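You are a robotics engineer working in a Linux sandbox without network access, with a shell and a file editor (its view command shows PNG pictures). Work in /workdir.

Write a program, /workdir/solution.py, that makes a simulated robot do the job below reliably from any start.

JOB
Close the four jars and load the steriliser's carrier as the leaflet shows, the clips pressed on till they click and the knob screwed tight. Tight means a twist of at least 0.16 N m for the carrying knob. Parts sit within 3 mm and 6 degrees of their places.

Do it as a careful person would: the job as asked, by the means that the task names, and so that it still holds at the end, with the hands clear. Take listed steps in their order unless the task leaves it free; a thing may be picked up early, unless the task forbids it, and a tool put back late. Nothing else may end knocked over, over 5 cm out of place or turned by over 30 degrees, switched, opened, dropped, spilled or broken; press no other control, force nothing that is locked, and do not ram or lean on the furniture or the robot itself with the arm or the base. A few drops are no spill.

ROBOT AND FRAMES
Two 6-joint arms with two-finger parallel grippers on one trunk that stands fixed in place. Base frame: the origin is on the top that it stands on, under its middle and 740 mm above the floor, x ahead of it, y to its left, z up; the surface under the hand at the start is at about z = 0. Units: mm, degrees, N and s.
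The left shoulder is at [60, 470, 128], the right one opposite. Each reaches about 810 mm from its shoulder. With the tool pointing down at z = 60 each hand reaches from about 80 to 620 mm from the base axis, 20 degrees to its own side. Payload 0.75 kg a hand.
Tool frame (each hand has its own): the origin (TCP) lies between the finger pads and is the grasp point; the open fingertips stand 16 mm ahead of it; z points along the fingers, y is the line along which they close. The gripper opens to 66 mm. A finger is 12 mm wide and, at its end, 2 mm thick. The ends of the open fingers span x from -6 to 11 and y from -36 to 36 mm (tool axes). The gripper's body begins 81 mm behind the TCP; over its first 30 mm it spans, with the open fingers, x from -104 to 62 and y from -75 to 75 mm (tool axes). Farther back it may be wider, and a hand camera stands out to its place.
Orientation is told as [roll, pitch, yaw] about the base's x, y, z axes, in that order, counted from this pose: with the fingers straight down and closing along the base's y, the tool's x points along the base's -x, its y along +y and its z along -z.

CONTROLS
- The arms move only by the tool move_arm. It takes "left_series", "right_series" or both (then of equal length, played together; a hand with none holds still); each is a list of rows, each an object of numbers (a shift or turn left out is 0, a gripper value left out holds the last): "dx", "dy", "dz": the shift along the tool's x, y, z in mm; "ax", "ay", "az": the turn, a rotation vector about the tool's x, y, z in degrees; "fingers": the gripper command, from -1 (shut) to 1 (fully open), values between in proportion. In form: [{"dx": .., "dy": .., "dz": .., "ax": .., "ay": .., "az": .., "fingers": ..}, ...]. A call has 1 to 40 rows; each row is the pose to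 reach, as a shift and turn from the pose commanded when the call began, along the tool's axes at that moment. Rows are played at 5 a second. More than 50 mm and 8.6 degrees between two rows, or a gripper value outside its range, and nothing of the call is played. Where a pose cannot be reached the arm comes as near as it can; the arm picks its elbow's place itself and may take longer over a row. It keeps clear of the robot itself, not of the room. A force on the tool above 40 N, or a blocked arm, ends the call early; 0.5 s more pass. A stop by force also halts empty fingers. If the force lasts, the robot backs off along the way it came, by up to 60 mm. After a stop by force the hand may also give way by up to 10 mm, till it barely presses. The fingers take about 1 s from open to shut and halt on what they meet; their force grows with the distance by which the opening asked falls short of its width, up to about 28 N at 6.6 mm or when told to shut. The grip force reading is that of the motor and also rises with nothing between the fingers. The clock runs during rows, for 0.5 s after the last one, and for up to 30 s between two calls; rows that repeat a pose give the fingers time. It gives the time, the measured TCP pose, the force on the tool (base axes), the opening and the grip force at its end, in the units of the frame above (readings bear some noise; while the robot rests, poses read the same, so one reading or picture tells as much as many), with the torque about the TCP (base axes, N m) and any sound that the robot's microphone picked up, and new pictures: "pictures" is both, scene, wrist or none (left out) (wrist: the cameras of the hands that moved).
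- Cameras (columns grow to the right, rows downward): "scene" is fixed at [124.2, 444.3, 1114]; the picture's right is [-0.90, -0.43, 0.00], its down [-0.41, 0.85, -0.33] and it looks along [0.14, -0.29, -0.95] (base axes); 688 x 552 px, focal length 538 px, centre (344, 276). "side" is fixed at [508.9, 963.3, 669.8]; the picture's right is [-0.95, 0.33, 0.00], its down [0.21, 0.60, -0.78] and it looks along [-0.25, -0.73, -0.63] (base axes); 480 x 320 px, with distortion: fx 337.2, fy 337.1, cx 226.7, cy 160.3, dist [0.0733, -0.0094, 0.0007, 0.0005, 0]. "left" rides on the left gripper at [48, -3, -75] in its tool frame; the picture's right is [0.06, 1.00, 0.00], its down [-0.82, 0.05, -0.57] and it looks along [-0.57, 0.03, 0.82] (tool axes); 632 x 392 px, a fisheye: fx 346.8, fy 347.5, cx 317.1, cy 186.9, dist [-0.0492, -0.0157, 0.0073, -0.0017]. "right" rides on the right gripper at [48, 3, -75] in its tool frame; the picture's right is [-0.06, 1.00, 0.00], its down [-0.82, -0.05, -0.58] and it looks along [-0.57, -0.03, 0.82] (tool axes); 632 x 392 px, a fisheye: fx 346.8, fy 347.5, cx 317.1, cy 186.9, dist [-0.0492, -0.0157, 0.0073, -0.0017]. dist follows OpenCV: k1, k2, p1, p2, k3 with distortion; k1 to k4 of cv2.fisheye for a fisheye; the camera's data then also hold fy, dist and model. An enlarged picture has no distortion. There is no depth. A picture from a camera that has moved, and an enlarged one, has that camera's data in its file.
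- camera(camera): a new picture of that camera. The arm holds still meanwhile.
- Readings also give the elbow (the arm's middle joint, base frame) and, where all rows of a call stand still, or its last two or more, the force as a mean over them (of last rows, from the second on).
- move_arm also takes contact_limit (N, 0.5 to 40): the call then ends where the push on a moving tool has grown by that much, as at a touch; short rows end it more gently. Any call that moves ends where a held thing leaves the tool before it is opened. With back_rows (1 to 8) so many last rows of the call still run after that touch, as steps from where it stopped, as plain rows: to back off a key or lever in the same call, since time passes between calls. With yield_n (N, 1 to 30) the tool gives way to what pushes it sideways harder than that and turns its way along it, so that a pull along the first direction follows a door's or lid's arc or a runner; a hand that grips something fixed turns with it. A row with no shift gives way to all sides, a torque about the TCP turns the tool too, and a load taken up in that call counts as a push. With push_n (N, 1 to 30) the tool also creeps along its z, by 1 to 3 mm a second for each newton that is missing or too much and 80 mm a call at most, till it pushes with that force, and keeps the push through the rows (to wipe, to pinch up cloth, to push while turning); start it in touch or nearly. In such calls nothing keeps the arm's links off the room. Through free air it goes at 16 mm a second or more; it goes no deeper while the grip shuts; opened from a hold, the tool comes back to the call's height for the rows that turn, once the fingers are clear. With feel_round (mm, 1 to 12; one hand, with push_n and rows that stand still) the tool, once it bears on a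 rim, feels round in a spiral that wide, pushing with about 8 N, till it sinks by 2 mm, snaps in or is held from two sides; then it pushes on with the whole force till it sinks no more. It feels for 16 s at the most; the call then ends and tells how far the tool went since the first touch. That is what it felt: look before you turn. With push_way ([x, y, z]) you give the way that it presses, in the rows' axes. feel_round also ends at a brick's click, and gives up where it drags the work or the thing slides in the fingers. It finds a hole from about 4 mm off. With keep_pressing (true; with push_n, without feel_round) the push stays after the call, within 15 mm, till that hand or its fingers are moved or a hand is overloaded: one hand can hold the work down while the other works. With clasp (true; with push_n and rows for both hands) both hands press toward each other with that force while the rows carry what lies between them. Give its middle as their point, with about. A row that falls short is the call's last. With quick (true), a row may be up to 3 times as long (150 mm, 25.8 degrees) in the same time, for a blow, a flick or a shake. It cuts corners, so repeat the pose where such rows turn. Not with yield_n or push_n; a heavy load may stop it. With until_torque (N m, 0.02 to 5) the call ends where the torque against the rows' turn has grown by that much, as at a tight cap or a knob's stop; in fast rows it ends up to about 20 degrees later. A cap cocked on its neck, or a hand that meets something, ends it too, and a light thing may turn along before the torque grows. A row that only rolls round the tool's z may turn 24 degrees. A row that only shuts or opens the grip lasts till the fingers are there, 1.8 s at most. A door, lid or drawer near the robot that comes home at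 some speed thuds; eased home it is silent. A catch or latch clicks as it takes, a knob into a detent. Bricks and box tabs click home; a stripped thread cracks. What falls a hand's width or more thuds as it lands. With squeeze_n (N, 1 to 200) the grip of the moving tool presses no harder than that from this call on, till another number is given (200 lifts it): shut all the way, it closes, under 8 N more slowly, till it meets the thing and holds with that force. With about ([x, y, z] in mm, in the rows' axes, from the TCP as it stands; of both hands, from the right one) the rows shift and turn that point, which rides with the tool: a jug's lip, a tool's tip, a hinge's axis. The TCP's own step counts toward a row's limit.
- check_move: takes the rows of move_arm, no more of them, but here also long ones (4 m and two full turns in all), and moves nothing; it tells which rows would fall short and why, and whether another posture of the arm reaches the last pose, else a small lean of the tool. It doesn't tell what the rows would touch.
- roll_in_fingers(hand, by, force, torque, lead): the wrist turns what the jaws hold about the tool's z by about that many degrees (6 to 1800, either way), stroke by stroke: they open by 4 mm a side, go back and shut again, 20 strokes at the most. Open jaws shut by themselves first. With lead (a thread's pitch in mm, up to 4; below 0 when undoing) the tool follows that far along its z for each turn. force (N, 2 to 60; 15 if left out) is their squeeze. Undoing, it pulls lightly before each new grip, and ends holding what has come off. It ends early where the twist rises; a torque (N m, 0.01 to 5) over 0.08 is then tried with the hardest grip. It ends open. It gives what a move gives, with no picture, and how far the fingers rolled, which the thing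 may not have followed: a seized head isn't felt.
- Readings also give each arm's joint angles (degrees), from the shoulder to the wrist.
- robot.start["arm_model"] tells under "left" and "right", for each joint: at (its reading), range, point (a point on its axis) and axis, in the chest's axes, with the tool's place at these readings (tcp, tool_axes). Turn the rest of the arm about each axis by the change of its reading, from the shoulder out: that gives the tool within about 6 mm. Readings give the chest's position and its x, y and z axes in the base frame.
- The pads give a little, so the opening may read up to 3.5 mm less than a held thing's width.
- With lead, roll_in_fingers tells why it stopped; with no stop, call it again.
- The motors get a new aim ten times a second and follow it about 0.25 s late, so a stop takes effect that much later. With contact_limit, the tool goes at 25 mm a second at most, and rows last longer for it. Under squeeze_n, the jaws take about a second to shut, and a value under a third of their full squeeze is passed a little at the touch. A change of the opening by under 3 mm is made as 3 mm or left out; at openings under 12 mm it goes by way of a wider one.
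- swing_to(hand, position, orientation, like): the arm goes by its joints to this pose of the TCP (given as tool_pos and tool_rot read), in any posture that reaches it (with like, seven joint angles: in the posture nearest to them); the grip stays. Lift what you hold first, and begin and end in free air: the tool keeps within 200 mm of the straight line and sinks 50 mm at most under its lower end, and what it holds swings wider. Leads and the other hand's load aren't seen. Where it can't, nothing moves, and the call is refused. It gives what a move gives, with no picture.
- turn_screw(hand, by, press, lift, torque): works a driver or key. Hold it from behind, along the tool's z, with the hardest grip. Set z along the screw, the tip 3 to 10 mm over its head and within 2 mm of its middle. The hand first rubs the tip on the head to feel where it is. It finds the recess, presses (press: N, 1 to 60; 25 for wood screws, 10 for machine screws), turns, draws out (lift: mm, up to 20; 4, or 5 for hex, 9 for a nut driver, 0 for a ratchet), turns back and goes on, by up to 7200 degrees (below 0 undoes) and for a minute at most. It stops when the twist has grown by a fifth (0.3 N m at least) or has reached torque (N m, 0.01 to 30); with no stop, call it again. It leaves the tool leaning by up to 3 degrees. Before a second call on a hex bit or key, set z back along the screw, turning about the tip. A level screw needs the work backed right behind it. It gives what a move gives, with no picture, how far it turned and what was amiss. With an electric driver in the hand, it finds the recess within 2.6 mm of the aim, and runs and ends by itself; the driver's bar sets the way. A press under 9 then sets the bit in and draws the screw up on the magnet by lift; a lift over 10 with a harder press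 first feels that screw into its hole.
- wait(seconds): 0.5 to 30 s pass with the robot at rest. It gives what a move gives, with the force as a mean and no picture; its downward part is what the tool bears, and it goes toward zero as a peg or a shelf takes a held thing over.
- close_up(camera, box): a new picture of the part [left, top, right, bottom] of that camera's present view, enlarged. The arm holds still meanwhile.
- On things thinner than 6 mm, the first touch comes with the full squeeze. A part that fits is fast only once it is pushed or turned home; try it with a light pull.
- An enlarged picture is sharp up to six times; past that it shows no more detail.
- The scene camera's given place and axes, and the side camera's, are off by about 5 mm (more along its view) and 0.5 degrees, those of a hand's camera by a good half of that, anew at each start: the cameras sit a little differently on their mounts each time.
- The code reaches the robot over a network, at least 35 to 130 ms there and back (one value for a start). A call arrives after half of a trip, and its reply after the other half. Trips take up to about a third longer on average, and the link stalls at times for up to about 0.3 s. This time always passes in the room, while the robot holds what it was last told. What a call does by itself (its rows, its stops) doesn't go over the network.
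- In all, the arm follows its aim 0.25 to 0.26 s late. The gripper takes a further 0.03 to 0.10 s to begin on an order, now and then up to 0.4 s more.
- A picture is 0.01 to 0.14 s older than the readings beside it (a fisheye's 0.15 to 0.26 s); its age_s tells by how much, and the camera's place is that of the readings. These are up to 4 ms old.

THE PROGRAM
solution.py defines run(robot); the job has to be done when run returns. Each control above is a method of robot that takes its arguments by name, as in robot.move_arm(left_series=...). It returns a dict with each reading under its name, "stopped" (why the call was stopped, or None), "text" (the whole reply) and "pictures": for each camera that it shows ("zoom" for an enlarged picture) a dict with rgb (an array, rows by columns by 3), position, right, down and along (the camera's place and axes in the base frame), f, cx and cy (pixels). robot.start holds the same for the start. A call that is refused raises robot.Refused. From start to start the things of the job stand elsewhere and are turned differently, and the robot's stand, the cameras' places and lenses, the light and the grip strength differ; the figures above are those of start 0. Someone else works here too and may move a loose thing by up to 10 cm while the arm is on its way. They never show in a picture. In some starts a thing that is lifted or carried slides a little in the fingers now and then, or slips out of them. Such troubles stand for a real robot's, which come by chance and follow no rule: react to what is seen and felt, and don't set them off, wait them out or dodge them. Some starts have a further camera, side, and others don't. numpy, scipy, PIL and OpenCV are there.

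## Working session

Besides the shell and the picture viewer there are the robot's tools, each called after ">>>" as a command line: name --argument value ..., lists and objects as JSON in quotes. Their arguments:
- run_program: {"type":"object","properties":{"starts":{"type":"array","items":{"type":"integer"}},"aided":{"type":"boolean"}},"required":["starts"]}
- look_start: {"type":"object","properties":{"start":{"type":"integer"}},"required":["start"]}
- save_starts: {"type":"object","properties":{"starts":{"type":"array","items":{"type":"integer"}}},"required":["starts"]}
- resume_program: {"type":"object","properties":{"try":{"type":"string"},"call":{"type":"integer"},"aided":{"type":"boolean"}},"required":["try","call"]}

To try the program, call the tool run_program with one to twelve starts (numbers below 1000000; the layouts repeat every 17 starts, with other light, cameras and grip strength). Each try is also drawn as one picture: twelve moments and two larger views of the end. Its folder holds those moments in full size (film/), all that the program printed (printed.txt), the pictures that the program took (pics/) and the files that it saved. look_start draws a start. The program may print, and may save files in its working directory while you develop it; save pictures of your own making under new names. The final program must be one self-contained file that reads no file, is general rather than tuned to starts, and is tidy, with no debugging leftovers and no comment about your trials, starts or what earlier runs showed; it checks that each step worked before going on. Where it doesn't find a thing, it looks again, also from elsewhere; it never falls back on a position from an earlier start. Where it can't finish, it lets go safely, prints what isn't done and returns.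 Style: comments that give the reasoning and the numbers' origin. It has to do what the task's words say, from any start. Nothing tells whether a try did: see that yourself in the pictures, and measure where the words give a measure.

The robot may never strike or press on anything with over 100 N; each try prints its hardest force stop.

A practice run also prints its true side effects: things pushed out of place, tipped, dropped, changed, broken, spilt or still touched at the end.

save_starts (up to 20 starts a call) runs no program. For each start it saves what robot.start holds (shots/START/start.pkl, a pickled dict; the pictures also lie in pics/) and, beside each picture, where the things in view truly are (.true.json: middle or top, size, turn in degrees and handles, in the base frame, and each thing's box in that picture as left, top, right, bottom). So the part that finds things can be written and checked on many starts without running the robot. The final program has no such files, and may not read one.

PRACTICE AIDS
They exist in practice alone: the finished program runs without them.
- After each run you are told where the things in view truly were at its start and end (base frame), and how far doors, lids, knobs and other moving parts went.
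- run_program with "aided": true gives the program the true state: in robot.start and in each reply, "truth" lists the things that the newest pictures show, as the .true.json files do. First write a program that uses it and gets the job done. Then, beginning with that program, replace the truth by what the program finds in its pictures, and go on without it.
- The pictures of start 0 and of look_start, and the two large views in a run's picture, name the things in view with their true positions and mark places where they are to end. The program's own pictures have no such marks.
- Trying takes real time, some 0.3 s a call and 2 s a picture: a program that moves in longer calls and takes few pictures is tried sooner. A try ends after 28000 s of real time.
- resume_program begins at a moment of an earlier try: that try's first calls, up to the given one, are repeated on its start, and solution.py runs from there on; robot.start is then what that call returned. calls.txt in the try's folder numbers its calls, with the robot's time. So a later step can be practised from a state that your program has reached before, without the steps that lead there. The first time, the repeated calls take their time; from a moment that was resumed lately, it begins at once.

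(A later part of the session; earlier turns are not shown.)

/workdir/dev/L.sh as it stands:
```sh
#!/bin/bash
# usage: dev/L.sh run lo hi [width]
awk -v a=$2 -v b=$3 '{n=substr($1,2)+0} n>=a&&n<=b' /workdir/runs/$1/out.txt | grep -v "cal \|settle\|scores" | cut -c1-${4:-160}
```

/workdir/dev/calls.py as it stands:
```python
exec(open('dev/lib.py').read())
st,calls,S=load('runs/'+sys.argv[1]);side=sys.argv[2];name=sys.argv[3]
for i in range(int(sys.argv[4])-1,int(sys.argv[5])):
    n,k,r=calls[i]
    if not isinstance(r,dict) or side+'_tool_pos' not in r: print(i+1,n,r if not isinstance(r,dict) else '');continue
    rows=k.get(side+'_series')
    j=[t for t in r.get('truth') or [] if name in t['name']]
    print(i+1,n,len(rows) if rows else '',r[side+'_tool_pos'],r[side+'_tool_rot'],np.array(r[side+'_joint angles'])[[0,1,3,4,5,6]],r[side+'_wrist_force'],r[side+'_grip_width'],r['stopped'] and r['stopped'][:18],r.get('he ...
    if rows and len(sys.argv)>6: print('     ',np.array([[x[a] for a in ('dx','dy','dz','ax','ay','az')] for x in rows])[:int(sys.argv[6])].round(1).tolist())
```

```bash
cd /workdir && cat src/j_hands.py
```

```text
# ---------------------------------------------------------------------------------------------
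# Taking things and putting them down
# ---------------------------------------------------------------------------------------------

def vantage(arm, tool, points, balls, blocks, pillars, mask, rolls):
    """The posture in free air, close to this tool pose, from which the camera best sees the points.

    mask is the camera's view with the fingers, and what they hold, marked as hidden.
    """
    aside, back, up, inward, roll = grid([0, 12, 25, 40, 60, 80, 130], [0, 30, 55], [0, 15, 35, 60, 90, 120],
                                         [0, 35], rolls).T
    home = unit((SHOULDERS[arm.side] - tool)[:2, 3])
    tools = shift(*np.outer(home, inward), up) @ tool @ turn("z", roll) @ shift(aside, 0, -back)
    postures = arm.solve(tools)
    gaps = arm_clearance(arm, postures, balls, blocks, 14)
    able = arm.allows(postures) & (gaps > 4)
    if not able.any():
        raise Trouble(f"the {arm.side} hand has no room to look")
    cameras, points = arm.camera(postures[able]), points[::len(points) // 60 + 1]
    seen = (mask.shows(mask.at(np.eye(4)).pixels(apply(inverse(cameras), points)), 12)
            & [unobstructed(points, camera[:3, 3], pillars) for camera in cameras]).mean(1)
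    # A grazing view tells little about the distance.
    grazing = np.maximum(0.55 - unit(cameras[:, :3, 3] - points.mean(0))[:, 2], 0)
    costs = length(tools[:, :3, 3] - tool[:3, 3]) / 450 + np.abs(roll) / 900 + (14 - gaps) / 25
    return postures[able][np.argmax(seen - grazing - costs[able])]


class Load:
    """A thing in a hand. held is its pose in the tool frame, width the opening that it left."""

    PIVOT = TIP - [0, 0, 6]     # the middle of what the pads touch
    PADS = np.eye(3)[:, [0, 2, 1]]  # their plane, and its normal
    # How far the held pose may be off (mm and degrees along the tool's axes). The closing fingers
    # centre a thing and square it to their pads; later it moves little, unless it slides.
    NEW, KNOWN, SLID = [0.6, 2, 0.6, 0.7, 0.9, 3], [0.4, 0.3, 0.4, 0.4, 1, 0.5], [4, 2, 4, 3, 6, 4]

    def __init__(self, arm, thing, grip, held):
        self.arm, self.thing, self.grip, self.held, self.width = arm, thing, grip, held, arm.opening
        self.handling = HANDLING[thing.kind]
        self.taken_at, self.taken_from = arm.tool(), thing.pose

    @property
    def pose(self):
        return self.arm.tool() @ self.held

    @property
    def raised(self):
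        """The tool's pose with the thing lifted clear of where it was taken."""
        return shift(0, 0, self.handling.lift) @ self.taken_at

    def balls(self):
        points = apply(self.held, self.thing.kind.points[::4])
        return np.vstack([hand_balls(self.width), np.column_stack([points, np.full(len(points), 2)])])

    def masked(self, view):
        """The view without the held thing; a seal hides only what lies behind its ring."""
        if self.thing.kind is SEAL:
            for part in turn("z", np.arange(0, 360, 20)):
                view.hide(apply(self.pose @ part, grid([21.5, 29.5], [-5, 5], [0, 4])), 2)
            view.hide(apply(self.pose, grid([26, 40], [-6, 6], [0, 4])), 2)
        else:
            view.hide(apply(self.pose, self.thing.kind.points), 4)
        return view

    def fit_within(self, shape, view, doubt, reach, spins=()):
        swings = [turn(axis, times * size) for axis, size in zip("yz", doubt[4:]) for times in (0, -1, 1, -2, 2)]
        guesses = [*(shift(*self.PIVOT) @ np.array(swings) @ shift(*-self.PIVOT) @ self.held),
                   *(self.held @ turn("z", spin) for spin in spins)]
        modes = np.column_stack([about(self.PIVOT, self.held, doubt),
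                                 gap(self.held @ turn("z", max(spins, default=0) / 2), self.held)])
        return locate(shape, view, guesses, modes, reach, 1, self.PADS, centred=True)

    def fit(self, shape, view, usual):
        """The held pose that best fits a view given in the tool frame.

        Much is hidden by the fingers, and a free fit would wander along the line of sight.
        So it is held to the usual doubt, unless a slide clearly fits better.
        """
        # A seal that slides between the pads spins about its own middle.
        spins = (-5, 5, -10, 10, -15, 15) if self.thing.kind is SEAL else ()
        held = self.fit_within(shape, view, usual, usual[1] + 1)
        slid = self.fit_within(shape, view, self.SLID, 10, spins)
        # Where little of it shows, some slide always fits a bit better.
        telling = min(held.seen, slid.seen) > 0.4 or held.score < self.handling.sure
        log('  scores %.2f %.2f'%(held.score,slid.score),'WIDE %s'%'!' if telling and slid.score > held.score + 0.06 else '')  # DEV
        return slid if telling and slid.score > held.score + 0.06 else held

    def fit_thermometer(self, view):
        """Seen end on, its ticks and digits pass for edges. So its cap is found first, then its swing about that."""
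        top = self.held @ shift(0, 0, CAP_LEVEL)
        cap = locate(CAP_SHAPE, view, [top], [6, 2, 6, 3, 8, 3], 14, 1, self.PADS, keep=4, centred=True).pose
        beside_cap = view.at(view.pose)
        beside_cap.hide(apply(cap, CAP_SHAPE.edges[:, POINT]), 4)

        def refine(picture, guess, play):
            modes = about(cap[:3, 3], guess, [play, play, play, 1, 1, 1])
            return Fit(THERMOMETER_SHAPE, [picture], guess, modes, widths=(6, 4, 3, 2, 1.5, 1, 1))

        def merit(fit):
            """Misses count against hits, so the scale is taken to be hidden only if it is found nowhere."""
            return (fit.score - 0.4 - 0.015 * abs(gap(fit.pose, self.held)[4])) * fit.count

        swung = nudge(top, grid(*(cap - top)[:3, 3], 0, np.arange(-15, 16), 0)) @ shift(0, 0, -CAP_LEVEL)
        return refine(view, max((refine(beside_cap, guess, 0.1) for guess in swung), key=merit).pose, 0.5)

    def check(self, usual=KNOWN):
        """See in a picture of the hand whether the thing has slid along the pads or swung on them."""
        arm, self.thing.pose = self.arm, self.pose
        view = arm.picture(self.thing.points, 40)
        shape = self.thing.shape_from(view.eye)
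        view = view.at(inverse(arm.tool()) @ view.pose)
        fit = self.fit_thermometer(view) if self.thing.kind is THERMOMETER else self.fit(shape, view, usual).judged()
        slide = to_six(shift(*-self.PIVOT) @ fit.pose @ self.grip.pose @ shift(*self.PIVOT))
        log('in hand',self.thing.kind.name,gap(fit.pose,self.held),'score %.2f seen %.2f'%(fit.score,fit.seen),'open',arm.opening,'slide',slide);show(view,shape,fit.pose)  # DEV
        if fit.score < self.handling.sure or abs(arm.opening - self.width) > 4:
            raise Trouble(f"the {self.thing.kind.name} is not held as it should be")
        self.held = fit.pose
        # Beyond this the fingers would be in the way at the seat; so it gets a new grip if it can.
        if self.handling.rests and (length(slide[[0, 2]]) > 8 or length(slide[3:5]) > 11):
            raise Trouble(f"the {self.thing.kind.name} hangs askew")


class Hands(Bench):
    """Moves one thing at a time, and measures it with the hand camera at every step."""

    def __init__(self, robot):
        super().__init__(robot)
        self.load = None

    def masked(self, view, thing):
        """The view without the load, and without the clips and the knob where they lie higher than the thing."""
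        for other in self.all(CLIP, KNOB):
            if other.middle[2] > thing.middle[2] + 5 and not (self.load and self.load.thing is other):
                view.hide(other.points, 4)
        return self.load.masked(view) if self.load else view

    def fit(self, arm, thing, spread, settled=False):
        """Fit the thing within spread mm of where it is thought to be, in a new picture.

        The height of a settled thing is known, which counts where only a part of it is in sight.
        """
        view = arm.picture(thing.points, 30 + 2 * spread)
        view = self.masked(view, thing)
        shape, pillars = thing.shape_from(view.eye), self.pillars(thing)
        yaws = [0] if lean(thing.pose) < 10 and thing.kind not in (SEAL, CLIP, CARRIER) else [0, -spread / 2, spread / 2]
        guesses = [nudge(thing.pose, [0, 0, z, 0, 0, yaw]) for z in ([0] if settled else [0, -2, 2]) for yaw in yaws]
        pivot = apply(thing.pose, [shape.edges[:, POINT].mean(0)])[0]
        doubt = [spread, spread, 0.8, 0.5, 0.5, 4] if settled else [3, 3, 2, 1.5, 1.5, 4]
        fit = locate(shape, view, guesses, about(pivot, thing.pose, doubt), spread, max(0.7, spread / 10),
                     pillars=pillars, centred=settled).judged()
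        # A ring's edges fit at any turn, and those of its tab only when they are close already.
        if thing.kind is SEAL and fit.score > SEAL.enough[2] and abs(spin := tab_turn(view, fit.pose)) > 2:
            turned = fit.pose @ turn("z", spin + np.array([0, -3, 3]))
            other = locate(shape, view, turned, about(pivot, turned[0], doubt), 1, 0.7, pillars=pillars)
            log('TAB',spin,fit.score,other.score)  # DEV
            fit = other if other.score > fit.score else fit
        log('measure',thing.kind.name,'moved',gap(fit.pose,thing.pose),'score %.2f seen %.2f'%(fit.score,fit.seen));show(view,shape,fit.pose,pillars)  # DEV
        return fit

    def measure(self, arm, thing, spread, settled=False):
        """The thing's pose. Where it isn't clearly found at once, it is looked for farther round."""
        fit = self.fit(arm, thing, spread, settled)
        if fit.seen < 0.1:      # hidden, which is no sign that it has gone
            return thing.pose
        if fit.score < thing.kind.enough[2] + 0.1:
            wider = self.fit(arm, thing, 2 * spread + 4, settled)
            fit = wider if wider.seen > 0.1 and wider.score > fit.score + 0.03 else fit
        # What has only been glimpsed may lie quite otherwise, and a poor fit would not show that.
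        if fit.score < thing.kind.enough[2] + 0.1 * (thing in self.glimpsed):
            raise Lost(thing)
        self.glimpsed.discard(thing)
        return fit.pose

    def bulk(self, arm):
        if self.load and self.load.arm is arm:
            return self.load.balls(), self.blocks(self.load.thing)
        return super().bulk(arm)

    def go_by_joints(self, arm, posture, pace=40):
        """Glass and rubber hang by the pads' friction alone, so a load is carried more slowly."""
        super().go_by_joints(arm, posture, 28 if self.load else pace)

    def stow(self, arm):
        """A load is not swung out over the floor; it waits over the place that it came from."""
        if self.load and self.load.arm is arm:
            self.go_to(arm, self.load.raised)
        else:
            super().stow(arm)

    def step_back(self, arm, opening):
        """Draw an empty hand back if it is close to something, or would be with this opening."""
        swept = np.vstack([hand_balls(width) for width in np.linspace(arm.opening, opening, 4)])
        if clearance(carried(arm.tool(), swept), [part for thing in self.things for part in thing.blocks()]) < 2:
            log('STEP BACK')  # DEV
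            arm.go(arm.line(arm.tool() @ BACK_OFF), pace=10)

    def set_opening(self, arm, opening):
        """Make an empty hand ready, without catching hold of anything on the way."""
        self.step_back(arm, opening)
        arm.set_fingers(opening)
        if arm.opening > opening + 3.5:
            self.open_up(arm, FULL_OPENING)
            raise Trouble(f"something is between the {arm.side} hand's fingers")

    def look_at(self, arm, thing, tool, spread, settled=False):
        """Measure a thing from close to this tool pose."""
        mask = arm.without_fingers(arm.lens, arm.opening)
        points = apply(thing.pose, thing.shape_from((tool @ arm.mount)[:3, 3] + 60 * UP).edges[:, POINT])
        if thing.kind is CARRIER:   # only the part that the load is to go into matters
            points = points[length((points - (tool @ self.load.held)[:3, 3])[:, :2]) < 40]
        balls, blocks = self.bulk(arm)
        if self.load:
            mask, rolls = self.load.masked(mask), [0]
        else:   # an empty hand may roll its camera round to a better side, but is not to straddle anything
            balls, rolls = np.vstack([balls, hand_balls(0)]), [0, 90, -90, 180]
        self.go_by_joints(arm, vantage(arm, tool, points, balls, blocks, self.pillars(thing), mask, rolls))
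        return self.measure(arm, thing, spread, settled)

    def take(self, arm, thing, grip, blocks):
        """Measure the thing, and close the fingers on it."""
        self.use(arm)
        self.set_opening(arm, grip.opening)
        thing.pose, skew = best_turn(arm, thing, grip, thing.pose, blocks, picking=True)
        thing.pose = self.look_at(arm, thing, grip.tool(thing.pose, skew), 14)
        tool = grip.tool(thing.pose, skew)
        joints = arm.solve(np.array([tool, tool @ BACK_OFF]))
        if (np.any((joints < JOINT_LOW - 4) | (joints > JOINT_HIGH + 4))
                or arm_clearance(arm, joints, behind_tips(hand_balls(grip.opening)), blocks).min() < -3):
            raise Trouble(f"the {thing.kind.name} lies otherwise than was planned for")
        self.go_to(arm, tool @ BACK_OFF)
        arm.settle(tool @ shift(0, 0, -22), TIP, -tool[:3, 2], 1.5)
        # Someone may have moved it since, so one last look before the fingers go down round it.
        fit = self.fit(arm, thing, 3, settled=True)
        if fit.seen > 0.3 and fit.score < 0.7 * thing.kind.enough[2]:
            raise Lost(thing)
        try:
            self.close_in(arm, tool)
        except Trouble:
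            self.open_up(arm, grip.opening)
            raise
        arm.set_fingers(0)
        log('gripped',arm.opening,arm.reply[arm.side+'_finger_force'],'skew',skew)  # DEV
        # The pads give by up to 3.5 mm, and a rubber wall by some more.
        if not max(1, grip.width - 6) < arm.opening < grip.width + 6:
            self.open_up(arm, grip.opening)
            raise Trouble(f"the {thing.kind.name} was missed")
        # The fingers have centred it and squared it to their pads; only the miss along the pads remains.
        miss = to_six(inverse(arm.tool()) @ tool) * [1, 0, 1, 0, 1, 0]
        self.load = Load(arm, thing, grip, to_pose(miss) @ inverse(grip.pose))

    def unease(self, tools):
        """Over 1 where the shoulder is too weak to lift the load, or it would be lifted beside the table's edge."""
        load = self.load
        strain = gravity_load(load.arm.solve(tools))[..., 1] - MOST_LOAD if load.thing.kind in JARS else -1
        return np.maximum(1 + 2 * strain, (130 - self.from_edge(tools)) / 55).clip(0)

    def raise_load(self, blocks):
        load = self.load
        if self.unease(load.arm.tool()) > 1:
            self.draw_in(blocks)
        self.lift(load.raised)
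        load.check(Load.NEW)    # only now does it hang by the grip, and show if it tips

    @staticmethod
    def close_in(arm, tool):
        """Bring the open fingers round a thing in one go if they can, since rocking may push it away."""
        for short in (8, 0):
            arm.advance(tool @ shift(0, 0, -short), catch_up=True)
            log('  in',short,arm.miss(tool @ shift(0, 0, -short), TIP))  # DEV
            arm.check_free(tool @ shift(0, 0, -short), TIP, 6)
        if length(arm.miss(tool, TIP)) > 1.6:
            arm.settle(tool, TIP, -tool[:3, 2], 1.3)

    def draw_in(self, blocks):
        """Slide the load over the table toward the shoulder, to where it can be lifted at ease."""
        load, arm = self.load, self.load.arm
        aside, way, yaw = grid(np.arange(-90, 91, 15), [30, 50, 70, 90, 110], [0, -10, 10, -20, 20]).T
        home = np.radians(bearing((SHOULDERS[arm.side] - load.pose)[:2, 3]) + aside)
        steps = np.column_stack([way * np.cos(home), way * np.sin(home), 0 * way, 0 * way, 0 * way, yaw])
        tools = nudge(shift(0, 0, 4) @ arm.tool(), np.linspace(0.1, 1, 10)[:, None, None] * steps)
        gaps = arm_clearance(arm, arm.solve(shift(0, 0, 10) @ tools), load.balls(), blocks).min(0)
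        costs = posture_cost(arm, tools).max(0) + way / 400 + np.exp(-gaps.clip(0) / 4) + self.unease(tools[-1]) / 2
        best = np.argmin(np.where(gaps > 1, costs, np.inf))
        log('DRAW',steps[best],costs[best],gaps[best],gravity_load(arm.joints)[1],gravity_load(arm.solve(tools[-1,best]))[1])  # DEV
        if gaps[best] > 1 and np.isfinite(costs[best]):
            try:
                arm.go(arm.solve(tools[:, best]), pace=10)
            finally:
                # Should it have to be put back, then here.
                sunk = shift(0, 0, load.taken_at[2, 3] - arm.tool()[2, 3])
                load.taken_at, load.taken_from = sunk @ arm.tool(), sunk @ load.pose
            log('  drawn',arm.miss(tools[-1,best],TIP),arm.reply[arm.side+'_wrist_force'])  # DEV

    def lift(self, tool):
        """At a stretch the joints' friction may swallow most of a lift, so what is missing is made up."""
        arm = self.load.arm
        for _ in range(4):
            arm.go(arm.line(tool), pace=10)
            log('  lift',arm.miss(tool,TIP))  # DEV
            if arm.miss(tool, TIP)[2] > -5:
                break

    def carry(self, place, blocks, hosts=()):
        """Bring the load to just above its place. Tells the tool's pose for it at the place.

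        Of the hosts that the load is to sit on, the first that shows is measured from nearly the
        same posture, so that what errors the arm has left cancel out.
        """
        load, arm = self.load, self.load.arm
        self.use(arm)
        lift = shift(0, 0, load.handling.lift)
        place, _ = best_turn(arm, load.thing, load.grip, place, blocks)
        for host in hosts:
            try:
                pose = self.look_at(arm, host, lift @ place @ inverse(load.held), 3, settled=True)
            except Lost:
                if host is hosts[-1]:
                    raise
                continue
            place = shift(*apply(pose @ inverse(host.pose), [place[:3, 3]])[0] - place[:3, 3]) @ place
            host.pose[:2, 3] = pose[:2, 3]
            break
        self.go_to(arm, lift @ place @ inverse(load.held))
        load.check()
        return place @ inverse(load.held)

    def lower(self, tool, mouth, to=-1.5):
        """Lower the load through the mouth of its place; tells how far above the place it stopped."""
        arm, foot = self.load.arm, self.load.held[:3, 3]
        arm.settle(shift(0, 0, mouth + 3) @ tool, foot, UP, (0.6, 0.6, 2.0))
        for height in np.linspace(mouth + 3, to, int((mouth + 3 - to) / 10) + 2)[1:]:
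            stopped = arm.advance(shift(0, 0, height) @ tool)
            log('  down',round(height,1),arm.miss(tool, foot),arm.reply[arm.side+'_wrist_force'],arm.reply['stopped'],arm.reply.get('heard'))  # DEV
            if stopped:
                raise Trouble(f"the {arm.side} arm was stopped: {stopped}")
            # The arm gives by about 1 mm for each newton, so lagging by 7 mm means a light touch.
            if arm.miss(tool, foot)[2] > height + 7:
                break
        return arm.miss(tool, foot)[2]

    @staticmethod
    def open_up(arm, opening):
        arm.set_fingers(opening)
        arm.go(arm.line(arm.tool() @ BACK_OFF), pace=10)

    def let_go(self, pose=None):
        """Open the hand and draw it back. The load comes to lie in this pose, if that is known."""
        load, self.load = self.load, None
        load.thing.pose = load.pose if pose is None else pose
        self.open_up(load.arm, load.grip.opening)

    def put_down(self, place, blocks):
        """Set the load on the table or the rack, and let go only once it has come down."""
        for _ in range(3):
            tool = self.carry(place, blocks)
            if self.lower(tool, 0) < 5:
                return self.let_go(tool @ self.load.held)
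            self.lift(shift(0, 0, 10) @ self.load.arm.tool())
        raise Trouble(f"the {self.load.thing.kind.name} does not come down")

    def confirm_load(self):
        """After a trouble, find out whether the hand still holds its load."""
        load = self.load
        load.arm.set_fingers(0)
        if load.arm.opening < max(1, load.width - 4):
            self.load, load.thing.pose = None, load.pose
            raise Lost(load.thing)
        load.width = load.arm.opening

    def put_back(self):
        """Free the hand where it took its load: however that hangs, there is room for both."""
        load = self.load
        self.go_to(load.arm, load.raised)
        load.arm.follow(load.arm.line(load.taken_at), pace=5, learn=False, contact_limit=20)
        self.let_go(load.taken_from)

    def set_down(self):
        """As a last resort, lower the load straight down till something bears it."""
        arm = self.load.arm
        drop = apply(self.load.pose, self.load.thing.kind.points)[:, 2].min() + 3
        arm.follow(arm.line(shift(0, 0, -drop) @ arm.tool()), pace=5, learn=False, contact_limit=8)
        self.let_go()

    def reach_over(self, arm, tools, opening, blocks, costs=0):
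        """Choose the handiest of these tool poses, and bring the hand to just above it."""
        costs = stance_cost(arm, tools, [opening], 18, blocks) + costs
        if not np.isfinite(costs.min()):
            raise Trouble(f"the {arm.side} hand has no room")
        self.set_opening(arm, opening)
        self.go_to(arm, shift(0, 0, 18) @ tools[costs.argmin()])
        return tools[costs.argmin()]
```

```bash
cd /workdir && dev/L.sh 047_start301 505 556 230 | head -90; echo ......; dev/L.sh 047_start301 700 930 200 | grep -vE "^\[[0-9]+\]\s+(found seal \[\])" | head -120
```

```text
[506] measure seal moved [-0.15  0.09 -0.06  0.01 -0.06 -0.01] score 0.96 seen 0.78
[507]   in 8 [0.52 0.25 0.96]
[508]   in 0 [ 0.42 -0.66  0.81]
[509] gripped 4.8 32.8 skew [0. 0.]
[510]   lift [0.53 0.84 0.42]
[512] in hand seal [ 0.24 -0.28 -0.12 -0.34 -0.22  0.17] score 0.95 seen 0.62 open 4.8 slide [ 0.82 -0.31  0.91 -0.34 -0.1   0.17]
[516] measure cherry jar moved [-0.08  0.23 -0.17 -0.05  0.05  0.24] score 0.85 seen 0.50
[519] in hand seal [-0.14  0.04 -0.24 -0.21 -0.19  0.25] score 0.95 seen 0.62 open 4.8 slide [ 0.81 -0.29  0.78 -0.55 -0.29  0.42]
[524]   down 5.0 [ 0.34 -0.05  5.21] [1.1, 2.6, 3.8] None None
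[529] measure seal moved [-0.36  0.56 -2.24  0.04 -0.09 -2.66] score 0.97 seen 0.77
[529] LET GO seal [ 0.37 -0.44  0.76] -2.766060750095221 0.33864840759696674
[529]    truth rubber seal [294.0, 91.0, 92.0] 131.0 0 [90.0, 94.0]
[548] measure seal moved [ 1.25 -2.26  1.96  0.26 -0.27 -1.95] score 0.06 seen 1.00
[550] measure seal moved [11.25  0.28  2.1  -0.24 -0.75  0.71] score 0.10 seen 1.00
[550] TROUBLE the seal is not where it was ['  File "solution.py", line 2186, in look_at', '           ~~~~~~~~~~~~^^^^^^^^^^^^^^^^^^^^^^^^^^^^^', '    raise Lost(thing)']
[554] look_around [294.25 100.57   0.  ] ['seal']
......
[700] in hand seal [ 0.78 -0.09 -0.02 -0.19  0.27 -0.71] score 0.97 seen 0.47 open 8.7 slide [ 0.67  0.24  0.52 -0.19  0.26 -0.71]
[705] in hand seal [ 0.05  0.07 -0.07 -0.07  0.06  0.03] score 0.96 seen 0.47 open 8.7 slide [ 0.69  0.27  0.48 -0.26  0.32 -0.68]
[710]   down -1.5 [0.47 0.39 0.41] [0.5, 4.1, 7.9] None None
[712] plan [('left', 2, 20, [295.0, 99.0])] 1.53
[721] measure seal moved [ 0.35  0.33 -0.67 -0.29 -0.18 -0.8 ] score 0.96 seen 1.00
[730] measure seal moved [-0.41 -0.82 -0.01 -0.   -0.   -0.06] score 0.02 seen 0.68
[730] TROUBLE the seal is not where it was ['  File "solution.py", line 2475, in fetch', '    ~~~~~~~~~^^^^^^^^^^^^^^^^^^^^^^^^', '    raise Lost(thing)']
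[730] look_around [110.34 156.26   0.  ] ['seal']
[734]   found seal ['[ 18. 149.   1.] 0.80/0.94']
[740] EXAMINE seal [ 17.55 148.71   1.41] {0} [] score 0.94 [ 17.77 154.48  -1.01   0.2   -0.49 -87.18] 0.4801100016256997
[740]    truth rubber seal [21.0, 137.0, 2.0] -88.0 180 [0.0, 4.0]
[740] plan [('left', 35, 0, [390.0, 99.0])] 1.76
[745] measure seal moved [ 0.3  -0.77  0.42  0.19  0.09 -0.03] score 0.95 seen 0.96
[750] measure seal moved [ 0.21  0.04  0.25 -0.02  0.06  0.09] score 0.96 seen 0.77
[751]   in 8 [-0.4   0.29  0.38]
[752]   in 0 [-0.43 -0.4   0.8 ]
[753] gripped 4.8 33.0 skew [0. 0.]
[754]   lift [ 0.81 -1.73  0.18]
[756] in hand seal [-0.63 -0.31 -0.2  -0.12 -0.15  0.62] score 0.96 seen 0.61 open 4.8 slide [-0.13 -0.32  0.74 -0.12 -0.26  0.62]
[760] measure bean jar moved [-0.33  0.2  -0.38  0.15  0.28  1.34] score 0.72 seen 0.69
[763] in hand seal [ 0.19  0.01  0.03  0.01 -0.27 -0.33] score 0.96 seen 0.62 open 4.8 slide [-0.06 -0.32  0.77 -0.1  -0.53  0.28]
[766]   down 5.0 [ 0.32 -0.16  6.43] [1.5, -0.9, 3.8] None None
[771] measure seal moved [-0.12 -0.44 -0.75 -1.88 -1.26  2.13] score 0.95 seen 0.79
[771] LET GO seal [-0.14 -0.98  2.25] 2.352880138313793 2.302563829636891
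[771]    truth rubber seal [395.0, 90.0, 93.0] 46.0 177 [89.0, 97.0]
[784] measure seal moved [-0.92 -0.28 -0.15 -0.69  0.14 -0.47] score 0.97 seen 0.93
[789]   press [-0.65 -0.39  1.43] [3.4, -3.8, 8.8] None None
[790]   press [-0.58 -0.38  1.09] [4.6, -4.7, 19.6] None None
[791]   press [-0.78 -0.37  0.19] [2.2, -1.2, 27.5] None None
[796] measure seal moved [-0.3  -0.16 -1.36  2.33  0.82 -0.13] score 0.96 seen 0.87
[796] PRESSED [-1.34 -0.44  0.74] -0.5765138932211755 0.4010068395447323
[796]    truth rubber seal [394.0, 89.0, 92.0] 44.0 180 [90.0, 94.0]
[796] PLACED seal [-1.34 -0.44  0.74] -0.5765138932211755 0.4010068395447323 t 1518.9
[796]    truth rubber seal [394.0, 89.0, 92.0] 44.0 180 [90.0, 94.0]
[813]   found seal ['[402.  -6.  17.] 0.79/0.51', '[309.  -5.  17.] 0.72/0.52', '[409.  96.  17.] 0.72/0.50']
[823] EXAMINE seal [402.12  -5.5   17.41] {0, 90, 12, 96} [] score 0.92 [386.2    4.47  90.31   0.04  -0.17 134.05] 0.13559642748882117
[823]    truth rubber seal [384.0, -5.0, 92.0] 134.0 0 [90.0, 94.0]
[829] EXAMINE seal [308.71  -4.8   17.42] {0, 90, 12} [] score 0.96 [293.21   5.12  89.57   0.02  -0.2   43.87] 0.2005383475935241
[829]    truth rubber seal [299.0, -4.0, 92.0] 44.0 0 [90.0, 94.0]
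[834] look_around [120. 600.   0.] ['seal']
[841] look_around [ 120. -600.    0.] ['seal']
[844] look_around [ 120. -400.    0.] ['seal']
[850] look_around [120. 400.   0.] ['seal']
[853] look_around [120.   0.   0.] ['seal']
[856]   found seal ['[452. 102.  17.] 0.42/0.40']
[860] look_around [ 540. -600.    0.] ['seal']
[863] look_around [ 540. -400.    0.] ['seal']
[866] look_around [ 540. -200.    0.] ['seal']
[872] look_around [540. 400.   0.] ['seal']
[875] look_around [540. 200.   0.] ['seal']
[878] look_around [540.   0.   0.] ['seal']
[881]   found seal ['[236. -19.  17.] 0.40/0.43', '[354. -23.   1.] 0.41/0.38']
[881] look_around [540. 600.   0.] ['seal']
[884] look_around [330. 200.   0.] ['seal']
[887]   found seal ['[270. -67.   1.] 0.39/0.42']
[887] look_around [330.   0.   0.] ['seal']
[888] SURPRISE [-0.16  0.9  -1.65 -0.03  0.61 -0.16] [-54.13  36.15  35.94 -15.89 109.99 -38.93]
[894] look_around [ 330. -400.    0.] ['seal']
[897] look_around [ 330. -600.    0.] ['seal']
[900] look_around [ 330. -200.    0.] ['seal']
[907] look_around [330. 600.   0.] ['seal']
[910] look_around [330. 400.   0.] ['seal']
[916] look_around [ 120. -200.    0.] ['seal']
[923] look_around [120. 200.   0.] ['seal']
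[926]   found seal ['[339. -52.  17.] 0.42/0.31']
[929] real time 2082 cpu 285 peak 470
```

```bash
cd /workdir && python3 dev/calls.py 047_start301 right "rubber seal" 526 550 2>&1 | cut -c1-260 | head -70; ls runs/047_start301/v05[2-5]*.jpg
```

```text
526 move_arm 8 [270.5, 70.5, 141.6] [-1.4, 18.6, -75.2] [ 64.3  38.4  50.7  13.4  77.8 137.8] [-0.2, 1.2, -5.6] 18.6 None  [299.0, -4.0, 92.0]
527 move_arm 2 [272.1, 75.7, 142.8] [-1.3, 18.3, -75.1] [ 64.4  40.3  47.1  13.   79.6 138.4] [-7.5, -17.2, -4.2] 18.6 None  [299.0, -4.0, 92.0]
528 wait  [272.1, 75.9, 142.9] [-1.3, 18.3, -75.1] [ 64.4  40.3  47.   13.   79.6 138.4] [-7.8, -15.4, -4.2] 18.6 None  [299.0, -4.0, 92.0]
529 close_up 
530 move_arm 3 [272.7, 77.9, 143.4] [-1.0, 18.2, -74.9] [ 64.6  40.9  45.8  12.7  80.1 138.6] [4.0, 7.9, 4.5] 65.9 None  [299.0, -4.0, 92.0]
531 move_arm 22 [277.4, 77.7, 129.2] [-0.8, -12.4, 66.2] [68.8 42.7 44.3 -1.3 80.7  2.7] [-5.7, -17.0, -4.0] 65.9 None  [299.0, -4.0, 92.0]
532 move_arm 22 [284.5, 87.0, 117.2] [-2.3, 18.4, -164.8] [  72.7   46.4   40.8  -14.4   81.  -122.1] [-5.4, -19.6, -3.9] 65.9 None  [299.0, -4.0, 92.0]
533 swing_to  [283.3, 88.2, 109.1] [-1.9, 19.3, -164.3] [  73.2   46.1   43.   -15.4   78.9 -121.5] [6.9, 23.5, 1.6] 65.9 None  [299.0, -4.0, 92.0]
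534 swing_to  [284.4, 88.4, 99.3] [-2.5, 18.6, -164.8] [  72.8   46.4   44.3  -14.6   77.4 -121.2] [1.5, 8.2, 8.6] 65.9 None  [299.0, -4.0, 92.0]
535 swing_to  [284.5, 87.0, 109.7] [-2.0, 19.1, -164.4] [  72.9   46.    43.1  -15.2   78.9 -121.7] [1.5, 1.5, -5.4] 65.9 None  [299.0, -4.0, 92.0]
536 swing_to  [285.1, 87.1, 99.2] [-2.4, 18.5, -165.1] [  72.7   46.3   44.4  -14.6   77.5 -120.9] [1.1, 4.4, 8.3] 65.9 None  [299.0, -4.0, 92.0]
537 swing_to  [284.1, 87.4, 109.0] [-2.0, 19.1, -164.3] [  73.    46.2   43.   -15.2   78.9 -121.7] [0.6, 0.5, -5.4] 65.9 None  [299.0, -4.0, 92.0]
538 swing_to  [283.9, 87.3, 96.7] [-2.6, 18.3, -165.0] [  72.7   46.2   45.1  -14.4   76.9 -120.9] [0.4, 5.4, 3.5] 65.9 None  [299.0, -4.0, 92.0]
539 swing_to  [284.1, 87.5, 109.5] [-2.0, 19.0, -164.0] [  72.9   46.1   43.   -15.    79.  -122.1] [0.8, 1.6, -4.6] 65.9 None  [299.0, -4.0, 92.0]
540 swing_to  [285.2, 86.6, 97.6] [-2.1, 18.6, -164.8] [  72.7   46.3   44.8  -14.8   77.3 -121.1] [-0.4, 5.3, 3.9] 65.9 None  [299.0, -4.0, 92.0]
541 move_arm 3 [284.7, 86.3, 95.6] [-2.2, 18.3, -164.8] [  72.7   46.4   44.9  -14.6   77.1 -121.1] [-4.7, -12.7, -0.2] 54.9 None  [299.0, -4.0, 92.0]
542 swing_to  [284.7, 85.4, 95.7] [-2.1, 18.4, -162.4] [  72.5   45.4   46.7  -14.2   75.8 -123.4] [7.5, 23.2, 1.6] 54.9 None  [299.0, -4.0, 92.0]
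543 move_arm 3 [286.3, 84.9, 98.0] [-2.3, 18.5, -162.0] [  72.3   45.    47.1  -14.    75.4 -124.1] [6.1, 21.6, 2.2] 65.9 None  [299.0, -4.0, 92.0]
544 move_arm 9 [278.0, 83.0, 125.2] [-2.5, 18.6, -161.8] [  73.    43.2   45.1  -13.9   78.9 -124.4] [0.7, 0.4, -6.3] 65.9 None thud, thud, thud [299.0, -4.0, 92.0]
545 move_arm 16 [262.3, 74.1, 128.1] [-6.6, -11.2, 101.9] [ 69.5  39.3  50.7   0.4  77.2 -31.9] [3.7, 10.2, -0.7] 65.9 None  [299.0, -4.0, 92.0]
546 move_arm 16 [247.7, 70.5, 104.4] [18.0, 1.5, 15.0] [66.6 36.8 60.4 13.1 69.8 48.7] [-1.9, -1.6, 2.2] 65.9 None  [299.0, -4.0, 92.0]
547 wait  [247.7, 70.4, 104.0] [18.0, 1.6, 15.0] [66.6 36.9 60.5 13.1 69.8 48.7] [-1.2, -1.9, 2.1] 65.9 None  [299.0, -4.0, 92.0]
548 close_up 
549 wait  [247.8, 69.9, 103.7] [17.9, 1.6, 14.9] [66.6 36.9 60.5 13.1 69.8 48.7] [-1.0, -2.7, 1.3] 65.9 None  [299.0, -4.0, 92.0]
550 close_up 
runs/047_start301/v0529_061.jpg
runs/047_start301/v0548_062.jpg
runs/047_start301/v0550_063.jpg
```

```bash
cd /workdir && cat src/i_plan.py | head -150; cat dev/calls.py
```

```text
# ---------------------------------------------------------------------------------------------
# Ways to hold each thing, and which of them the arms can use
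# ---------------------------------------------------------------------------------------------

TIP, TIP_HALF = np.array([3.25, 0.0, 16.0]), 5.0    # the middle and half width of the fingertips' edge


class Grip:
    """The tool's pose on a thing and the width that it meets there.

    Its cost is added to a plan's. Some grips only serve to shift a thing, not to seat it, and some
    only hold a thing that hangs plumb. With others the fingers are in the way, and the thing has to
    drop the last millimetres. A light, thin part may be met askew, by any of the angles in skews:
    the closing fingers turn it straight.
    """

    def __init__(self, pose, width, cost=0.0, seats=True, plumb=False, drop=0.0, skews=(0,)):
        self.pose, self.width, self.cost = pose, width, cost
        self.seats, self.plumb, self.drop, self.skews = seats, plumb, drop, grid(skews, [0])
        self.opening = min(FULL_OPENING, width + 13 + max(skews) / 10)

    def tool(self, poses, skews):
        """The tool's poses on the thing, turned about the fingertips: round the upright, and sideways."""
        yaw, roll = np.moveaxis(skews, -1, 0)
        tools = poses @ self.pose @ shift(*TIP) @ turn("x", roll) @ shift(*-TIP)
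        x, y, _ = np.moveaxis(apply(tools, [TIP])[..., 0, :], -1, 0)
        dip = np.abs(tools - poses @ self.pose)[..., 2, 1] * self.opening / 2     # of the lower finger
        return shift(x, y, dip / 2) @ turn("z", yaw) @ shift(-x, -y) @ tools


def pinch(height, tilt, depth=0.0):
    """Fingers that close along y and reach depth beyond the point at this height on the z axis.

    They lean by tilt; above 0 the camera is on the upper side.
    """
    return shift(0, 0, height) @ turn("y", 180 + tilt) @ shift(0, 0, depth) @ shift(*-TIP)


def pinch_above(floor, tilt):
    """A pinch for low things: the tip's lower corner is at floor, 3 mm beyond the z axis at most."""
    sin, cos = np.sin(np.radians(tilt)), np.cos(np.radians(tilt))
    return shift(-np.clip(tilt / 10, -2, 2) * cos, 0, floor + TIP_HALF * abs(sin)) @ pinch(0, tilt)


def touch(height, tilt):
    """Fingertips that press, with their lower corners, on a level at this height."""
    sin, cos = np.sin(np.radians(tilt)), np.cos(np.radians(tilt))
    return shift(-np.sign(tilt) * TIP_HALF * cos) @ pinch(height + TIP_HALF * abs(sin), tilt)


def seal_grips():
    """A ring squashes when it is gripped across, so it is taken by its tab or by its wall."""
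    # The camera is on the ring's side of the tab, and the hand leans away from the ring if at all.
    grips = [Grip(shift(35.5 + tilt / 40) @ pinch_above(-0.5, tilt), 10) for tilt in (0, 10, 20, 30, 40)]
    # At the wall, the inner finger would come down on the jar's lip, which stands 4 mm above the seat.
    # Leaning fingers hold the wall by their corners, and may tip the ring. From one side they hide the tab.
    return grips + [Grip(turn("z", around) @ shift(25.85) @ turn("z", side) @ pinch_above(-0.5, tilt), 5.5,
                         0.5 + abs(tilt) / 30 + 0.3 * (side * (180 - around) < 0), drop=5)
                    for around in range(30, 360, 30) for side in (90, -90) for tilt in (0, 15, -15, 30, -30)]


def clip_grips():
    sides = turn("z", [0, 180])     # the camera may be on either side
    # By the ends of the block, 3 mm from the bar. At 45 degrees this takes a lying clip and stands it up.
    grips = []
    for angle in (0, 20, 45, 60):
        sin, cos = np.sin(np.radians(angle)), np.cos(np.radians(angle))
        tip = shift(0, -min(angle / 22, 5.5 - TIP_HALF * cos), 4 + TIP_HALF * sin) @ turn("z", 90)
        grips += [Grip(tip @ side @ pinch(0, tilt), 26.2, 0.2, tilt >= -20, skews=(0, 10, -10))
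                  for side, tilt in zip(sides, (angle, -angle))]
    tilts, skews = (0, 15, -15, 30, -30, 42, -45, -52), (0, 15, -15, 30, -30)
    # Standing, by the sides of the block.
    grips += [Grip(pinch_above(2, tilt), 14, skews=skews if abs(tilt) > 40 else (0,)) for tilt in tilts]
    # Lying, across the bar and the block, or from the open side by a leg.
    lying = turn("x", -90)
    grips += [Grip(lying @ shift(0, -5.2) @ side @ pinch_above(-5, tilt), 10.4, 0, False, skews=skews)
              for side in sides for tilt in tilts]
    grips += [Grip(lying @ shift(x, 13) @ turn("z", 90) @ side @ pinch_above(-5, way * tilt), 3.5, 0.6, False, skews=skews)
              for x in (-31.5, 31.5) for side, way in zip(sides, (1, -1)) for tilt in (30, 42, 52)]
    return grips


class Handling:
    """How a kind of thing is moved.

    turns are those about its z axis after which it is the same. It first meets its seat at the
    height mouth above it, and may be set down on the way in the poses of rests. In the hand, where
    it is close and plain to see, its edges have to fit with at least the score sure. Where it is
    cramped, the fingers may lean sideways by one of rolls, and tip it as they close.
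    """

    def __init__(self, grips, turns, mouth, rests, sure, rolls=(0,)):
        self.grips, self.turns, self.mouth, self.rests, self.sure = grips, turn("z", turns), mouth, rests, sure
        self.lift = mouth + 10      # so far it is lifted straight out of a place
        self.leeway = grid([0, -5, 5], rolls)

    def skews(self, grip, cramped):
        return (grip.skews[:, None] + self.leeway).reshape(-1, 2) if cramped else grip.skews


ROUND, TILTS = np.arange(0, 360, 15), (0, 10, -10, 20, -20, 30, -30, 40, -40)
YAWS = turn("z", np.arange(0, 360, 30))
# Leaning by these, the hand can turn a round thing from its side onto its foot, or from its head onto its side.
OVERTURNS = (45, -45, -60, 90, -90, 120, 135, -135)
JAR_HANDLING = Handling(
    # It hangs from its flange. A lying jar is held at its middle, where its weight has no lever.
    [Grip(pinch(74.5, tilt, 10), 57.2, plumb=True) for tilt in TILTS]
    + [Grip(pinch(74.5, tilt, 4), 57.2, 0.6, False, plumb=True) for tilt in (55, -60, -70)]
    + [Grip(pinch(42, tilt, 10), 51.4, 0.3, False) for tilt in OVERTURNS],
    ROUND, RING_TOP - SEAT_LEVEL, [np.eye(4), *(YAWS @ JAR_ON_SIDE.pose)], 0.35)
HANDLING = {
    **{kind: JAR_HANDLING for kind in JARS},
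    SEAL: Handling(seal_grips(), [0], 4, [*YAWS], 0.72),
    # The tips stay above the underside of the rim, which comes to lie on the seal. Where there is no
    # room round it, they only just reach its middle, or take it by its spigot if it is overturned.
    LID: Handling([Grip(pinch_above(8, tilt), 57) for tilt in (*TILTS, -50)]
                  + [Grip(shift(4.5 * np.sign(tilt)) @ pinch_above(8, tilt), 57, 3, False) for tilt in (40, -45, -60)]
                  + [Grip(pinch(11.2, tilt, 2), 57, 1, False) for tilt in OVERTURNS]
                  + [Grip(turn("x", 180) @ pinch_above(-6.4, tilt), 35, 1.5, False) for tilt in (0, 25, -25, 45, -45)],
                  ROUND, 7, [np.eye(4), LID_OVERTURNED.pose, *(YAWS @ LID_ON_EDGE.pose)], 0.6),
    CLIP: Handling(clip_grips(), [0, 180], 23.4, [*(YAWS @ CLIP_ON_SIDE.pose), *(YAWS[:6] @ CLIP_ON_LEGS.pose)],
                   0.45, (0, -10, 10, -20, 20)),
    # The wrist's roll turns the knob, so the tool's axis runs through it and leans as little as it can.
    KNOB: Handling([Grip(shift(0, 0, 26) @ turn("y", 180 + tilt), 36, min(abs(tilt) / 25, 0.8), abs(tilt) <= 20)
                    for tilt in (*TILTS, 3, -3, 6, -6, 15, -15, -52)]
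                   + [Grip(pinch(25, tilt, 4), 36, 1, False) for tilt in OVERTURNS],
                   ROUND, STUD_TOP - WASHER_TOP, [np.eye(4), *(YAWS @ KNOB_ON_SIDE.pose)], 0.45),
    # Held by its cap, it hides its own foot and the tube from the camera, so the stem is preferred.
    THERMOMETER: Handling([Grip(pinch(176, tilt, 6), 16.6, 0.8 + (tilt < 0), plumb=True) for tilt in (0, 25, -25)]
                          + [Grip(pinch(150, tilt, depth), 14.6, 0.5 * (tilt < 0) - 0.3 * (tilt / 40) ** 2 + 2 / depth)
                             for tilt in (45, 60, 75, -45, -60, -75) for depth in (8, 3)],
                          ROUND, TUBE_TOP - SEAT_LEVEL, [], 0.45),
}
BACK_OFF = shift(0, 0, -28)     # this far back along the fingers, the open hand is clear of any thing


def posture_cost(arm, tools):
    """How awkward these tool poses are for the arm. The risk of one more move counts as 1."""
    joints = arm.solve(tools)
    _, _, elbow, forearm, wrist, roll = np.moveaxis(joints, -1, 0)
    room = np.minimum(elbow - JOINT_LOW[2], np.min(np.minimum(joints - JOINT_LOW, JOINT_HIGH - joints), -1))
    cost = (0.3 * ((180 - lean(tools)) / 40) ** 2 + 0.4 * np.exp(-np.abs(room) / 6)
            + 0.15 * (forearm / 90) ** 2 + 0.04 * (roll / 160) ** 2 + 0.3 * np.exp(-np.abs(wrist - JOINT_LOW[4]) / 15))
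    return np.where(arm.allows(joints), cost, np.inf)


def stance_cost(arm, tools, openings, lift, blocks=None):
    """The cost of taking or leaving a thing with the tool at these poses, open and shut."""
    cost = np.maximum(posture_cost(arm, tools), posture_cost(arm, shift(0, 0, lift) @ tools))
    able = np.isfinite(cost)
exec(open('dev/lib.py').read())
st,calls,S=load('runs/'+sys.argv[1]);side=sys.argv[2];name=sys.argv[3]
for i in range(int(sys.argv[4])-1,int(sys.argv[5])):
    n,k,r=calls[i]
    if not isinstance(r,dict) or side+'_tool_pos' not in r: print(i+1,n,r if not isinstance(r,dict) else '');continue
    rows=k.get(side+'_series')
    j=[t for t in r.get('truth') or [] if name in t['name']]
    print(i+1,n,len(rows) if rows else '',r[side+'_tool_pos'],r[side+'_tool_rot'],np.array(r[side+'_joint angles'])[[0,1,3,4,5,6]],r[side+'_wrist_force'],r[side+'_grip_width'],r['stopped'] and r['stopped'][:18],r.get('heard') or '',j and j[0]['centre'])
    if rows and len(sys.argv)>6: print('     ',np.array([[x[a] for a in ('dx','dy','dz','ax','ay','az')] for x in rows])[:int(sys.argv[6])].round(1).tolist())
```

```bash
cd /workdir && sed -n 150,353p src/c_arm.py
```

```text
        self.heard = ""         # the sounds during its moves
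        self.barred = []        # postures at which it has stopped short of its own body
        self.take(robot.start)

    # ----- where the arm is

    def read_pose(self, reply):
        pose = shift(*reply[self.side + "_tool_pos"])
        pose[:3, :3] = Rotation.from_euler("xyz", reply[self.side + "_tool_rot"], degrees=True).as_matrix()
        return pose @ FINGERS_DOWN

    def read_joints(self, pose):
        return solve_chain(inverse(SHOULDERS[self.side]) @ pose)

    def take(self, reply):
        self.reply = reply
        self.joints = self.read_joints(self.read_pose(reply))
        self.opening = reply[self.side + "_grip_width"]
        self.heard += reply.get("heard") or ""
        # A row that falls short is not told as a stop, but it ends the call all the same.
        self.stopped = "a row was out of reach" if "out of reach" in reply.get("text", "") else reply.get("stopped")
        if self.stopped and "robot's body" in reply["text"]:
            self.barred.append(self.joints)

    def links(self, joints, errors=None):
        """The true poses of the upper arm, forearm and tool for these joint readings."""
        errors = self.errors if errors is None else errors
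        true = joints + errors[..., self.OFFSET] + errors[..., self.FLEX] * gravity_load(joints)
        base = SHOULDERS[self.side] @ to_pose(errors[..., self.BASE])
        return [base @ link for link in chain(true)]

    def tool(self, joints=None):
        return self.links(self.joints if joints is None else joints)[2]

    def camera(self, joints, errors=None):
        errors = self.errors if errors is None else errors
        return self.links(joints, errors)[2] @ nudge(self.mount, errors[..., self.MOUNT])

    def solve(self, tool):
        """The joint readings at which the tool truly has this pose."""
        base = SHOULDERS[self.side] @ to_pose(self.errors[self.BASE])
        joints = solve_chain(inverse(base) @ tool) - self.errors[self.OFFSET]
        return joints - self.errors[self.FLEX] * gravity_load(joints)

    def allows(self, joints):
        able = np.all((joints >= JOINT_LOW) & (joints <= JOINT_HIGH), -1)
        for posture in self.barred:
            able = able & np.any(np.abs(joints - posture) > [8, 8, 8, 20, 20, 30], -1)
        return able

    def without_fingers(self, view, opening):
        levels = [16, -20, -58]
        spans = np.transpose([*finger_outline(opening, levels), levels])
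        corners = np.vstack([grid(span[:2], span[2:4], span[4:]) for span in spans])
        view = view.at(self.camera(self.joints))
        for side in (1, -1):
            view.hide(apply(self.tool(), corners * [1, side, 1]), 0.02 * view.focal[0])
        return view

    def picture(self, points=None, margin=25):
        """An enlarged picture of these points, or else the whole view, with the fingers masked."""
        self.take(self.robot.wait(seconds=0.5))     # the picture is up to 0.26 s old
        if points is None:
            shot = self.robot.camera(camera=self.side)["pictures"][self.side]
        else:
            box = self.lens.at(self.camera(self.joints)).box_round(points, margin, 1.0)
            shot = self.robot.close_up(camera=self.side, box=box)["pictures"]["zoom"]
        return self.without_fingers(View(shot), self.opening)

    # ----- moving

    def swing(self, aim):
        """Set the joints' aims outright. Rows meet their pose only to about 1 mm; this repeats to 0.3."""
        pose = SHOULDERS[self.side] @ chain(aim)[2]
        angles = Rotation.from_matrix((pose @ FINGERS_DOWN)[:3, :3]).as_euler("xyz", degrees=True)
        like = np.insert(aim * MIRROR[self.side], 2, 0.0)
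        try:
            self.take(self.robot.swing_to(hand=self.side, position=pose[:3, 3].tolist(),
                                          orientation=angles.tolist(), like=like.tolist()))
        except self.robot.Refused:
            if self.aim is None:
                raise Trouble(f"the {self.side} arm cannot take up its aim") from None
            self.send(resample(np.array([self.aim, aim]), 6)[1:])
        self.aim = None if self.stopped else aim
        return self.stopped

    def anchor(self):
        """Make the commanded pose known: rows are relative to it, and a stop changes it."""
        aim = self.joints + self.lead.expect(self.joints, np.zeros(6))
        self.swing(aim)
        self.aim = aim

    def send(self, aims, fingers=None, **options):
        """Play one row for each aim. Tells why the robot stopped early, if it did."""
        tools = chain(np.vstack([self.aim, aims]))[2]
        rows = [dict(zip(("dx", "dy", "dz", "ax", "ay", "az"), row.tolist()))
                for row in to_six(inverse(tools[0]) @ tools[1:])]
        if fingers is not None:
            rows = [dict(row, fingers=fingers) for row in rows]
        try:
            self.take(self.robot.move_arm(**{self.side + "_series": rows}, **options))
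        except self.robot.Refused as refusal:
            self.aim = None
            raise Trouble(f"a move of the {self.side} arm was refused: {refusal}") from None
        self.aim = None if self.stopped else aims[-1]
        return self.stopped

    def follow(self, path, pace=40.0, learn=True, **options):
        """Run along a path of joints, at about pace mm a row, with each joint's lead added."""
        if self.aim is None:
            self.anchor()
        path = resample(np.vstack([self.joints, path]), pace, gentle=True)
        sides = np.zeros_like(path)
        for i in range(1, len(path)):
            # A joint that has next to no way left is not worth turning back.
            needed = np.abs(path[i - 1:] - path[i - 1]).max(0) > 0.05
            sides[i] = np.where(needed, np.sign(path[i] - path[i - 1]), sides[i - 1])
        aims = np.vstack([self.aim, (path + self.lead.expect(path, sides))[1:]])
        # Where a joint turns back its lead jumps, which can make a row too long.
        aims = np.vstack([resample(aims[i:i + 2], 47)[1:] for i in range(len(aims) - 1)] + [aims[-1]])
        # Calls are short enough for their turn to stay under half a circle.
        for part in np.array_split(aims, (len(aims) - 1) // 22 + 1):
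            if self.send(part, **options):
                return self.stopped
        if learn:
            # Only a joint that has come a fair way from one side shows its friction.
            sides = sides[-1] * (np.abs(path[-4:] - path[-1]).max(0) > 0.25)
            self.learn(sides, np.abs(path[-1] - path[0]).sum())
        return None

    def learn(self, sides, travel, scatter=1.0):
        """Learn from the lead that a move has left. Beyond 3.5 degrees it is no friction, but an obstacle."""
        lead = self.aim - self.joints
        if np.abs(lead - self.lead.expect(self.joints, sides)).max() > 1.5: log('SURPRISE',lead-self.lead.expect(self.joints, sides),self.joints)  # DEV
        if np.abs(lead - self.lead.expect(self.joints, sides)).max() > 3.5:
            self.anchor()
            raise Trouble(f"the {self.side} arm is held up")
        self.lead.learn(self.joints, sides, lead, travel, scatter)

    def go(self, path, pace=40.0):
        """Follow a path through free air."""
        stopped = self.follow(path, pace)
        if stopped:
            raise Trouble(f"the {self.side} arm was stopped: {stopped}")

    def line(self, tool):
        """The joints along the straight line from the tool's present pose to this one."""
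        start = self.tool()
        return self.solve(nudge(start, np.linspace(0, 1, 9)[1:, None] * gap(tool, start)))

    def settle(self, tool, point, away, within, tries=6):
        """Bring a point that rides with the tool to its place, coming from the direction away.

        Tiny corrections are lost in the joints' friction, so each try backs every joint off by
        about half a degree and comes in afresh, with the lead learnt from the try before.
        """
        self.goal = self.solve(tool)
        back = self.solve(nudge(tool, [*(7 * away), 0, 0, 0])) - self.goal
        back[[0, 3]] = 0.4, -0.6    # waist and forearm roll, in the senses that cancel at the tool
        back = np.copysign(np.maximum(np.abs(back), 0.4), back)
        for done in range(tries):
            for joints in (self.goal + back, self.goal):
                way = joints - self.joints
                self.sides = np.sign(way)
                self.swing(joints + self.lead.expect(joints, self.sides))
                self.check_free(self.tool(joints), point, 9)
                self.learn(self.sides * (np.abs(way) > 0.2), np.abs(way).sum(), 0.4)
            log('  settle',self.miss(tool, point))  # DEV
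            if length(self.miss(tool, point) / within) < 1 + 0.12 * done:
                break

    def check_free(self, tool, point, lag):
        if self.stopped or length(self.miss(tool, point)) > lag:
            raise Trouble(f"the {self.side} hand has met something")

    def advance(self, tool, catch_up=False):
        """Go on from where the arm has settled. In free air it may also catch up what it lags."""
        start, self.goal = self.joints if catch_up else self.goal, self.solve(tool)
        before = self.lead.expect(start, self.sides)
        self.sides = np.where(np.abs(self.goal - start) > 0.15, np.sign(self.goal - start), self.sides)
        return self.swing(self.aim + self.goal - start + self.lead.expect(self.goal, self.sides) - before)

    def bear_down(self, force):
        """Add this much (N) to the downward push. Only aiming lower would push outward as well."""
        torques = -force * jacobian(self.joints)[2] * np.degrees(1e-3)
        return self.swing(self.aim + torques / STIFFNESS)

    def roll(self, by, pace, **options):
        """Turn the last joint alone, by pace degrees a row."""
        angles = np.linspace(0, by, int(abs(by) / pace) + 2)[1:]
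        return self.send(self.aim + angles[:, None] * np.eye(6)[5], **options)

    def miss(self, tool, point):
        """How far a point that rides with the tool is from where this pose would have it."""
        return (apply(self.tool(), [point]) - apply(tool, [point]))[0]

    def set_fingers(self, opening, squeeze=200):
        for _ in range(2):      # a stop by force halts the fingers too
            if self.aim is None:
                self.anchor()
            if not self.send(np.tile(self.aim, (3, 1)), float(2 * opening / FULL_OPENING - 1), squeeze_n=squeeze):
                break
```

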